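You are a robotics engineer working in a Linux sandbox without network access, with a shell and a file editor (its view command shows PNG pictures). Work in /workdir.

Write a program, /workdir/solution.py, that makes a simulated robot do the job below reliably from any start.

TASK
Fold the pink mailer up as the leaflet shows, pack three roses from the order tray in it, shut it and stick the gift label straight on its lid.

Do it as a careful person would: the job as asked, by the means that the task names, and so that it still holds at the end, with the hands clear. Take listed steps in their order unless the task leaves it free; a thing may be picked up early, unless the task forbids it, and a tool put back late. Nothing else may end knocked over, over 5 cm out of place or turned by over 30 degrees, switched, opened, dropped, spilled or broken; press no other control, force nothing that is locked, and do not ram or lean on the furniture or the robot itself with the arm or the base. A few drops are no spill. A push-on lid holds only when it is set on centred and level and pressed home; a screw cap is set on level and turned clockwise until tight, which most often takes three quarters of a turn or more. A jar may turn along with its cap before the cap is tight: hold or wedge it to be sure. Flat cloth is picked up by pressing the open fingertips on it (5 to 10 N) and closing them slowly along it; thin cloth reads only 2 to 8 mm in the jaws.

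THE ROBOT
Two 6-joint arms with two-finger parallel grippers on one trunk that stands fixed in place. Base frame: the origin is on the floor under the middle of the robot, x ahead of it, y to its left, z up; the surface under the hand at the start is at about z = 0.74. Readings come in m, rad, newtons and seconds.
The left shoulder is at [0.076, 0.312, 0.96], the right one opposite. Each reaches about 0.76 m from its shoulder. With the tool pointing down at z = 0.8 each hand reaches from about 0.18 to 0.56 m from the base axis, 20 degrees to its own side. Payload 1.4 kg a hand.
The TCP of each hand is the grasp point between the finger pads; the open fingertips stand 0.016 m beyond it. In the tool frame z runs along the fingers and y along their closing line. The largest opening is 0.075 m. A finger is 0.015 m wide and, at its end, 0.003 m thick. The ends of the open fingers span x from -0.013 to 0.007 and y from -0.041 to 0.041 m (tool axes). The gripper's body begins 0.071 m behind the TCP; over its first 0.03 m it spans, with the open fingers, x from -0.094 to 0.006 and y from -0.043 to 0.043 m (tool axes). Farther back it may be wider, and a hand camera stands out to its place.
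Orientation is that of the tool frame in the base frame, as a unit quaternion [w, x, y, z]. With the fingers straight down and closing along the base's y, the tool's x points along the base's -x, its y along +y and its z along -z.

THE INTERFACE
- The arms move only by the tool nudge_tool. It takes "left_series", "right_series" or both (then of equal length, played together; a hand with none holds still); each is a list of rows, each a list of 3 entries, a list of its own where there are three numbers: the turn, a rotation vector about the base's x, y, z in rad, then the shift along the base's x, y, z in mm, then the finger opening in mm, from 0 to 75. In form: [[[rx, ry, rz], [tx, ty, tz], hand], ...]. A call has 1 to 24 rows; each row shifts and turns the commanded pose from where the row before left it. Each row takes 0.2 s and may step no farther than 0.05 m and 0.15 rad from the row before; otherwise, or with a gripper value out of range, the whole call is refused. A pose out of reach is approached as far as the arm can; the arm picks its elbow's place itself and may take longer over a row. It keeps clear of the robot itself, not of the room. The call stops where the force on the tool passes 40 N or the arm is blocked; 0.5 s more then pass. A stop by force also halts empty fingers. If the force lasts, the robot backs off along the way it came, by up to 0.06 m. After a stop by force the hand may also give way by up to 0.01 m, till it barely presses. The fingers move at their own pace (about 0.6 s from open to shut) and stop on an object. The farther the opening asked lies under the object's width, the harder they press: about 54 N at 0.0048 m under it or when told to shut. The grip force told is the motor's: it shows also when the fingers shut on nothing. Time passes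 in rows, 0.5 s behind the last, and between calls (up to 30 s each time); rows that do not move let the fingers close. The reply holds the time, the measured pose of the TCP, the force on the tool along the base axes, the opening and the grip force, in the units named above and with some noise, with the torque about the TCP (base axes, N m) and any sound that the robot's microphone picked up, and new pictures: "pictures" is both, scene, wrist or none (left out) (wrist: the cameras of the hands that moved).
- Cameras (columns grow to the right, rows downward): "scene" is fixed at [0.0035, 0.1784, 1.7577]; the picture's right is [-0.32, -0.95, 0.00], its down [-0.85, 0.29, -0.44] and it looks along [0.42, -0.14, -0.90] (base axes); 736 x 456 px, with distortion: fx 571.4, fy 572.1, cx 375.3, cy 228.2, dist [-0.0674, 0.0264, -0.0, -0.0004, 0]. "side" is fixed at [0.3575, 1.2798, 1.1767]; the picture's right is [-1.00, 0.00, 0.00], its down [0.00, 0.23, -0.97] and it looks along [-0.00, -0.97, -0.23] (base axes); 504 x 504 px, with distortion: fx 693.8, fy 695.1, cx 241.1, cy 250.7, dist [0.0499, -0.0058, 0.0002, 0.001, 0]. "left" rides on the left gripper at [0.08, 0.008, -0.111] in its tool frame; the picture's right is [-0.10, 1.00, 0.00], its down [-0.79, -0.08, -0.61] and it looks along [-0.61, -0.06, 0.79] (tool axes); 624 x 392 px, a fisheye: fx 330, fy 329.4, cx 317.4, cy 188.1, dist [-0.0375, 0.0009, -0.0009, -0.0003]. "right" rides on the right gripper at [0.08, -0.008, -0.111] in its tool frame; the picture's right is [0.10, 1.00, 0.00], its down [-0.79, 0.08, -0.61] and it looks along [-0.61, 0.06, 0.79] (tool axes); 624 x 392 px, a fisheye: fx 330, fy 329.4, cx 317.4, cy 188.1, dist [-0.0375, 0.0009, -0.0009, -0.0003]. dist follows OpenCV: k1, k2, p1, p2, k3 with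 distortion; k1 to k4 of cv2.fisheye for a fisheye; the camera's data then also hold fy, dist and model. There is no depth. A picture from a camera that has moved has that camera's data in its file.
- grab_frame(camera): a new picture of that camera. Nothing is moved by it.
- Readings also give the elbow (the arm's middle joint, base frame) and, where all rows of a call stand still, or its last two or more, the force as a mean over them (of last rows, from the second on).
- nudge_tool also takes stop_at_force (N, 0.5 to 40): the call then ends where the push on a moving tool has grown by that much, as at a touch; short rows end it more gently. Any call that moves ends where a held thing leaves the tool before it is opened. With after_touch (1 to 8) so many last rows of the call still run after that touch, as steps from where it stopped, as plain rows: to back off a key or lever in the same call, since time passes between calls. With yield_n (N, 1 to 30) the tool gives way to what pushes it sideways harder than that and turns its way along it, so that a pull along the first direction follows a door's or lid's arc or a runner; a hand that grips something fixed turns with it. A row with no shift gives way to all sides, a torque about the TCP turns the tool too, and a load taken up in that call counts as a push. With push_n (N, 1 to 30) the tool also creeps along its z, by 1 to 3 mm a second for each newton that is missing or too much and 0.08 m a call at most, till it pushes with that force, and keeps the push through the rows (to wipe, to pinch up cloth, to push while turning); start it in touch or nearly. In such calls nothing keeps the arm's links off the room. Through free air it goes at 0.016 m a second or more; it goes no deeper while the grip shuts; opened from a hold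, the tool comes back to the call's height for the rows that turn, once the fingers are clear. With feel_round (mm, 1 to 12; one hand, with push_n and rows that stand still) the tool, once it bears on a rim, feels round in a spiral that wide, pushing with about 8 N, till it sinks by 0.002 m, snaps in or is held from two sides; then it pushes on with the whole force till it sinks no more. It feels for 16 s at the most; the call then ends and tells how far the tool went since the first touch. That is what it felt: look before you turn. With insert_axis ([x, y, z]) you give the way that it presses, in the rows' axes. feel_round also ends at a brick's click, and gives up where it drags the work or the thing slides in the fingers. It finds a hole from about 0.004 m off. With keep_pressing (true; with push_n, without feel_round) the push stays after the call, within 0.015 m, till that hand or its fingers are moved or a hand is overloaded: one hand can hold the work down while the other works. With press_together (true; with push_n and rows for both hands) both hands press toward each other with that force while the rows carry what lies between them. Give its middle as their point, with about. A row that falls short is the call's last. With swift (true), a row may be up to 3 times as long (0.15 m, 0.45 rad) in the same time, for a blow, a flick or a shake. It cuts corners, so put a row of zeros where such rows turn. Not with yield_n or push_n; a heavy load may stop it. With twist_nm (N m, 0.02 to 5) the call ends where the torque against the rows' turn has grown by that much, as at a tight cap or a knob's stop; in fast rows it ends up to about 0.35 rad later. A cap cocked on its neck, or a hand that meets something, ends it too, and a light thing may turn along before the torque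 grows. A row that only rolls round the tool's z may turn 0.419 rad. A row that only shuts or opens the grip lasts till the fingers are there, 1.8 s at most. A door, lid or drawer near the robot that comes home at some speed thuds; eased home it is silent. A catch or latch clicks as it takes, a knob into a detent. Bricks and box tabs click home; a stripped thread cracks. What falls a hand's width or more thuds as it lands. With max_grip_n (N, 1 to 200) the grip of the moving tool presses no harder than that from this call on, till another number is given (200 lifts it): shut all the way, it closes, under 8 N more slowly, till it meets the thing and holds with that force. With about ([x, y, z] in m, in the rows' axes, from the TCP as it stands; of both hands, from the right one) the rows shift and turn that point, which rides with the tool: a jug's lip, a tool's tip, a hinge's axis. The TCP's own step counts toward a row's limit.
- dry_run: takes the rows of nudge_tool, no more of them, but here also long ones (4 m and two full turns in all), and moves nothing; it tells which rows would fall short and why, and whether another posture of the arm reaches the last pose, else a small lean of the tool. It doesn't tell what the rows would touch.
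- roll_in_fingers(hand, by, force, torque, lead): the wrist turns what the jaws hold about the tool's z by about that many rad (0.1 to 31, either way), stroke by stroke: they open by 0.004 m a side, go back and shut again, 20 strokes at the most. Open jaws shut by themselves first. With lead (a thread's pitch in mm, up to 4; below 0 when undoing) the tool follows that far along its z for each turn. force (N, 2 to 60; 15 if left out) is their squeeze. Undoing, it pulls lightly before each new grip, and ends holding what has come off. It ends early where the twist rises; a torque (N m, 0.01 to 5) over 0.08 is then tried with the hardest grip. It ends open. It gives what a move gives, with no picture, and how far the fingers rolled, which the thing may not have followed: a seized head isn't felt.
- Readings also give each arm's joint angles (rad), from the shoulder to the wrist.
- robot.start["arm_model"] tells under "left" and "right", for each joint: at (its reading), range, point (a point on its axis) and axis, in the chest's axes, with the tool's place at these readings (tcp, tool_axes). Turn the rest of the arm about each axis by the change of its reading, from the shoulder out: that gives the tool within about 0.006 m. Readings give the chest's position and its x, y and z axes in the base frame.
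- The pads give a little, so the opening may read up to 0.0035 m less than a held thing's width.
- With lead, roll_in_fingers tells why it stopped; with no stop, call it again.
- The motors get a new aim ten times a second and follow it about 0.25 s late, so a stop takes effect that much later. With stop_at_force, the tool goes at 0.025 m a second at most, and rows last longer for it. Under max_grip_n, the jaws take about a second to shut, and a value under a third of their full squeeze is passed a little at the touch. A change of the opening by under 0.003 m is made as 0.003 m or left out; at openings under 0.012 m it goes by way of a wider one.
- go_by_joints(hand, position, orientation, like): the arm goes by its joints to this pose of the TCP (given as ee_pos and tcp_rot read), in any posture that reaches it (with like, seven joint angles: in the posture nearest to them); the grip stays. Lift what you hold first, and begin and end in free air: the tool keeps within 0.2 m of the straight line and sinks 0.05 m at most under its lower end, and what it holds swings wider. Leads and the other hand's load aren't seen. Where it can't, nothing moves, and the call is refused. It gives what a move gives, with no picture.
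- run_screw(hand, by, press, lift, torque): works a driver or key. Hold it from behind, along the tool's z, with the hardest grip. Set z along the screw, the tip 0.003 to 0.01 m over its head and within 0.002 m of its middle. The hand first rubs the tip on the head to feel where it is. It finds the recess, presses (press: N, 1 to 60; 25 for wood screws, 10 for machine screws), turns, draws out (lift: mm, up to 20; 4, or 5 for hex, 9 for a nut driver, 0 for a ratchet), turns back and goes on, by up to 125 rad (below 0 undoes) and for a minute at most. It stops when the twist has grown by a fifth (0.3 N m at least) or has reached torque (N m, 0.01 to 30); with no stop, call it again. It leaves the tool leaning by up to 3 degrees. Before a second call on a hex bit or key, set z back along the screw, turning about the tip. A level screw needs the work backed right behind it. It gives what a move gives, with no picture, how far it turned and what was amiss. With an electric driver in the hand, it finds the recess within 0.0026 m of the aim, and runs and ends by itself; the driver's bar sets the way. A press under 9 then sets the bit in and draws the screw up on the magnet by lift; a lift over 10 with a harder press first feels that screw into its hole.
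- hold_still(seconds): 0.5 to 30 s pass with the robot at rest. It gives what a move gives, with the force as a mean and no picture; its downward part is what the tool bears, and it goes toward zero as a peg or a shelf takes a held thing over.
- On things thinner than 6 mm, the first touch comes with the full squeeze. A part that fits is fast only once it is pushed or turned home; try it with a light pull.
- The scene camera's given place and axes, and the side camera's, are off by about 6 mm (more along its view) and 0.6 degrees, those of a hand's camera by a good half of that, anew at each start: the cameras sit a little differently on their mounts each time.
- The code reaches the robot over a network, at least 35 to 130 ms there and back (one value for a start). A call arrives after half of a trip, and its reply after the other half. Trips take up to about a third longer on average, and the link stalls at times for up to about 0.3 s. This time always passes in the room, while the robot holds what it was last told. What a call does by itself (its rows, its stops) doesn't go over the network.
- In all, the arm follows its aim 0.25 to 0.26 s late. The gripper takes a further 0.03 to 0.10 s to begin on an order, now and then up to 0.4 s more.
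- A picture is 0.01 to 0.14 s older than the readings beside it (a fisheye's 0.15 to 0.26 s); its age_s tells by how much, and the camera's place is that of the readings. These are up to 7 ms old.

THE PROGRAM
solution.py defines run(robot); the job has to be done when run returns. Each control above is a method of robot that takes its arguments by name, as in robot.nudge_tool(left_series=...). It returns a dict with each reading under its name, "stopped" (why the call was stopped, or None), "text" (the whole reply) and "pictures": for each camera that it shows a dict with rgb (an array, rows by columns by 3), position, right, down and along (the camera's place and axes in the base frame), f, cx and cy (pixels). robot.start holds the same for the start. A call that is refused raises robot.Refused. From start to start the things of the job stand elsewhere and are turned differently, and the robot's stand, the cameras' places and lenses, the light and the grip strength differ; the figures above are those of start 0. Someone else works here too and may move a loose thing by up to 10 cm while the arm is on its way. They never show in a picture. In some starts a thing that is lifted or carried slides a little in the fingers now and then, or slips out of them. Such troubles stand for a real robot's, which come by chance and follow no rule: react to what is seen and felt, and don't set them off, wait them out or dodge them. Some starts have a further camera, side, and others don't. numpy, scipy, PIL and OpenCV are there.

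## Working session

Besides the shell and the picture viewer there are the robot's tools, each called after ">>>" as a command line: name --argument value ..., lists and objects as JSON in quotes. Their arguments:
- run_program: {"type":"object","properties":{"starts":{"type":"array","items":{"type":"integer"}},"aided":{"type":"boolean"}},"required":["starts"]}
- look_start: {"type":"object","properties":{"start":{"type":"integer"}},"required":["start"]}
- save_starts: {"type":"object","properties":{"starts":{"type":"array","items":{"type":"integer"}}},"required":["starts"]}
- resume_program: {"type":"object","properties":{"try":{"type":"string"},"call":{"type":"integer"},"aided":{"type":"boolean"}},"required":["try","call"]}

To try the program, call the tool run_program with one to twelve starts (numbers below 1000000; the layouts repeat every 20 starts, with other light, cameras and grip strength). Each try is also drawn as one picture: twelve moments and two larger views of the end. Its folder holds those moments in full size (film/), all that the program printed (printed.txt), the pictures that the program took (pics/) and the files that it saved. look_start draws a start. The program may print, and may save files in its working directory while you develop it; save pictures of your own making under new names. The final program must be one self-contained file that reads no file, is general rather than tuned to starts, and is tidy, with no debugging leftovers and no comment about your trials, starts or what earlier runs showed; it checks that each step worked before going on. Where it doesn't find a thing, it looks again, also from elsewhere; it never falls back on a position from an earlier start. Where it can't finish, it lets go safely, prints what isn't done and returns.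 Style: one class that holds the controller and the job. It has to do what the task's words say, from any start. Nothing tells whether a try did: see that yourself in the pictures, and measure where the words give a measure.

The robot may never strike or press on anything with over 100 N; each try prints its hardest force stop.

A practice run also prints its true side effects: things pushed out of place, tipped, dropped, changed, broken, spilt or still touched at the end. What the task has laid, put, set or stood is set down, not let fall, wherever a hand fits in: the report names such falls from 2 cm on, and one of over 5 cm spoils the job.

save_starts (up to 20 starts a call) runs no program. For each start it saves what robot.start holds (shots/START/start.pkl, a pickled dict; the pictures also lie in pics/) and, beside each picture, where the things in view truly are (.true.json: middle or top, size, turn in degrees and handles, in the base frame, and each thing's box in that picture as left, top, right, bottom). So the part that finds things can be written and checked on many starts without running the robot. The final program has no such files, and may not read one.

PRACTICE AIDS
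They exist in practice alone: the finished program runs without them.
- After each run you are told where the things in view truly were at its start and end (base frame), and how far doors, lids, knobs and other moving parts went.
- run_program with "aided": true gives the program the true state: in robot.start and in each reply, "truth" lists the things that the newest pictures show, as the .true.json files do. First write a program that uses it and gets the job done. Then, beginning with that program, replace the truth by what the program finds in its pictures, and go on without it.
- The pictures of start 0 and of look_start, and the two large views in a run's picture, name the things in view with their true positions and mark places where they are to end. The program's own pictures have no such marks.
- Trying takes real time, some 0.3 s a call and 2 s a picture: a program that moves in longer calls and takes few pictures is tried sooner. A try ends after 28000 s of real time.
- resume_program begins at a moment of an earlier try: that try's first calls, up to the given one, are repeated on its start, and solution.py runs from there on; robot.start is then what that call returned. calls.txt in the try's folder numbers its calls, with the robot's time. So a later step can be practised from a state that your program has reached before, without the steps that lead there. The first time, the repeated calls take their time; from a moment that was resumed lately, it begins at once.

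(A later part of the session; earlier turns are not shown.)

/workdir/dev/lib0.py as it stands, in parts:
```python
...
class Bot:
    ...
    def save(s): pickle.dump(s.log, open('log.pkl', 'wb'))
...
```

```bash
cd /workdir && python3 - <<'E'
from PIL import Image, ImageDraw
import glob
a=Image.open('runs/103_start126/pics/425_left.png').convert('RGB').crop((520,0,624,110)).resize((624,660),Image.LANCZOS)
b=Image.open(sorted(glob.glob('runs/103_start125/film/*'))[-1]).convert('RGB').crop((225,305,300,365)).resize((750,600),Image.LANCZOS)
out=Image.new('RGB',(1380,660)); out.paste(a,(0,0)); out.paste(b,(630,0)); out.save('tmp/leafz.png')
fs=[f for d in sorted(glob.glob('runs/103_start*'))[:3] for f in sorted(glob.glob(d+'/pics/*right.png'))[::4]][:24]
out=Image.new('RGB',(1872,784))
for i,f in enumerate(fs):
    a=Image.open(f).convert('RGB').resize((312,196),Image.LANCZOS)
    ImageDraw.Draw(a).text((5,5),f[14:],fill=(255,255,0))
    out.paste(a,((i%6)*312,(i//6)*196))
out.save('tmp/rights.png')
E
ls pics tmp | head -80
```

```text
pics:

tmp:
B.pkl
a.png
avg.pkl
b.png
b126.png
cal.pkl
cal.py
cal2.py
d1.py
d2.py
dry
ds
ds.py
e.py
e0.png
e1.png
ends103.png
ev.pkl
ev.py
f_fold_old.py
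geo.py
kp.py
l.py
la.py
lab
leafz.png
lf.py
lk.py
m.py
m1.py
m2.py
m3.py
m4.py
maps.py
rect.py
rights.png
ro.py
ro2.py
ro3.py
ros
sc0.png
sc12.png
sc18.png
sc6.png
st.py
t.py
t1.py
t2.py
tab.py
v.py
v2.py
v3.py
whole.py
```

View /workdir/tmp/leafz.png

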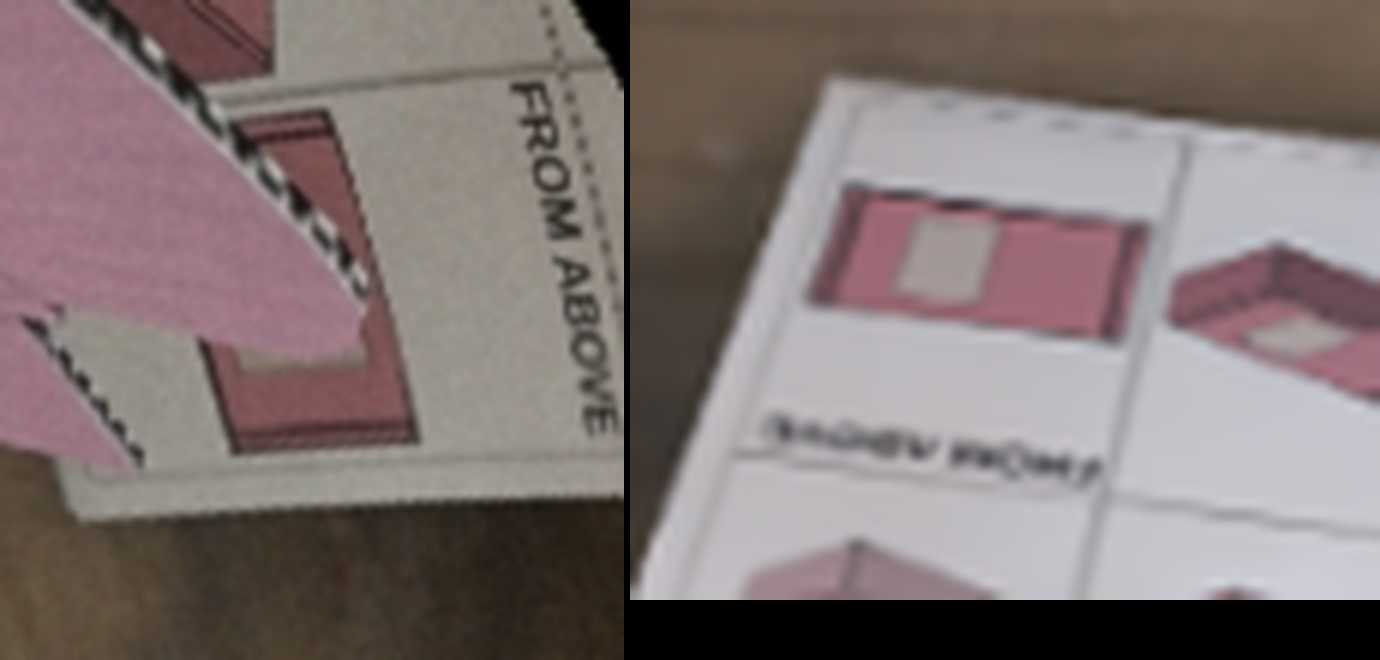

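```bash
cd /workdir && python3 - <<'E'
from PIL import Image, ImageDraw
import glob
c={121:(226,68),124:(342,163),125:(195,247),126:(250,97),128:(277,88),129:(335,108),130:(238,72),133:(345,110),136:(240,63),137:(328,60),139:(317,90),142:(215,82)}
out=Image.new('RGB',(1440,1080))
for i,(k,(x,y)) in enumerate(c.items()):
    x,y=int(x*4/3),int(y*4/3)
    a=Image.open(sorted(glob.glob(f'runs/103_start{k}/film/*'))[-1]).convert('RGB').crop((x-30,y-30,x+30,y+30)).resize((360,360),Image.LANCZOS)
    ImageDraw.Draw(a).text((5,5),str(k),fill=(0,0,255))
    out.paste(a,((i%4)*360,(i//4)*360))
out.save('tmp/leafall.png')
E
cmp solution.py runs/103_start121/solution.py && echo "solution.py is the one that ran"
```

```text
solution.py is the one that ran
```

View /workdir/tmp/leafall.png

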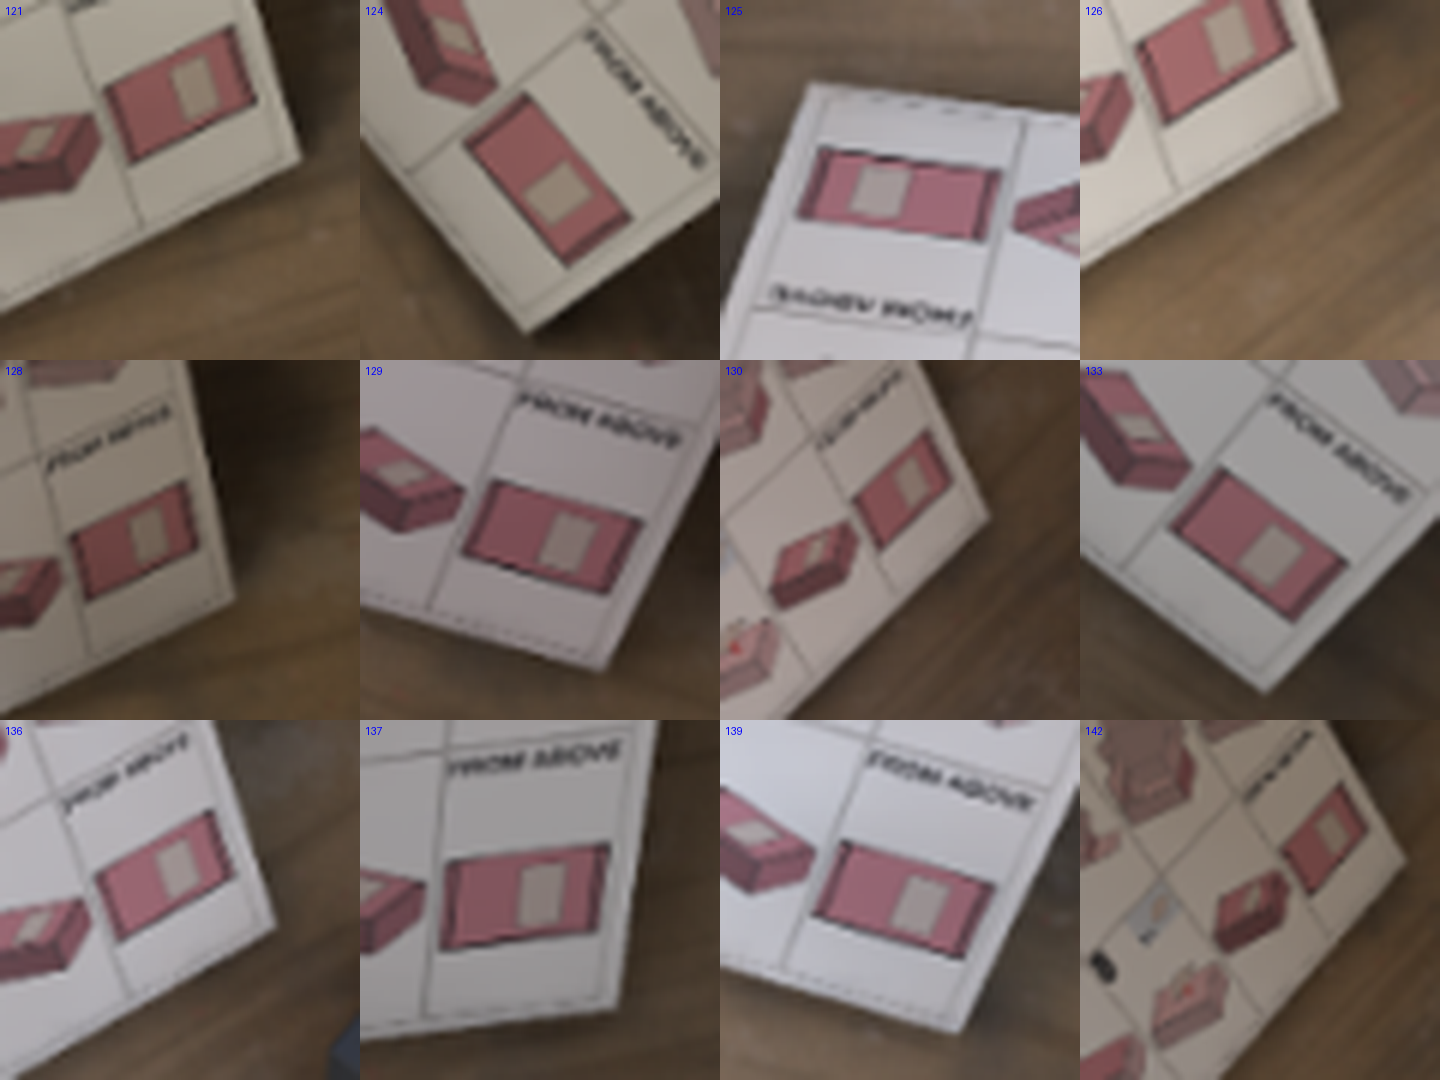

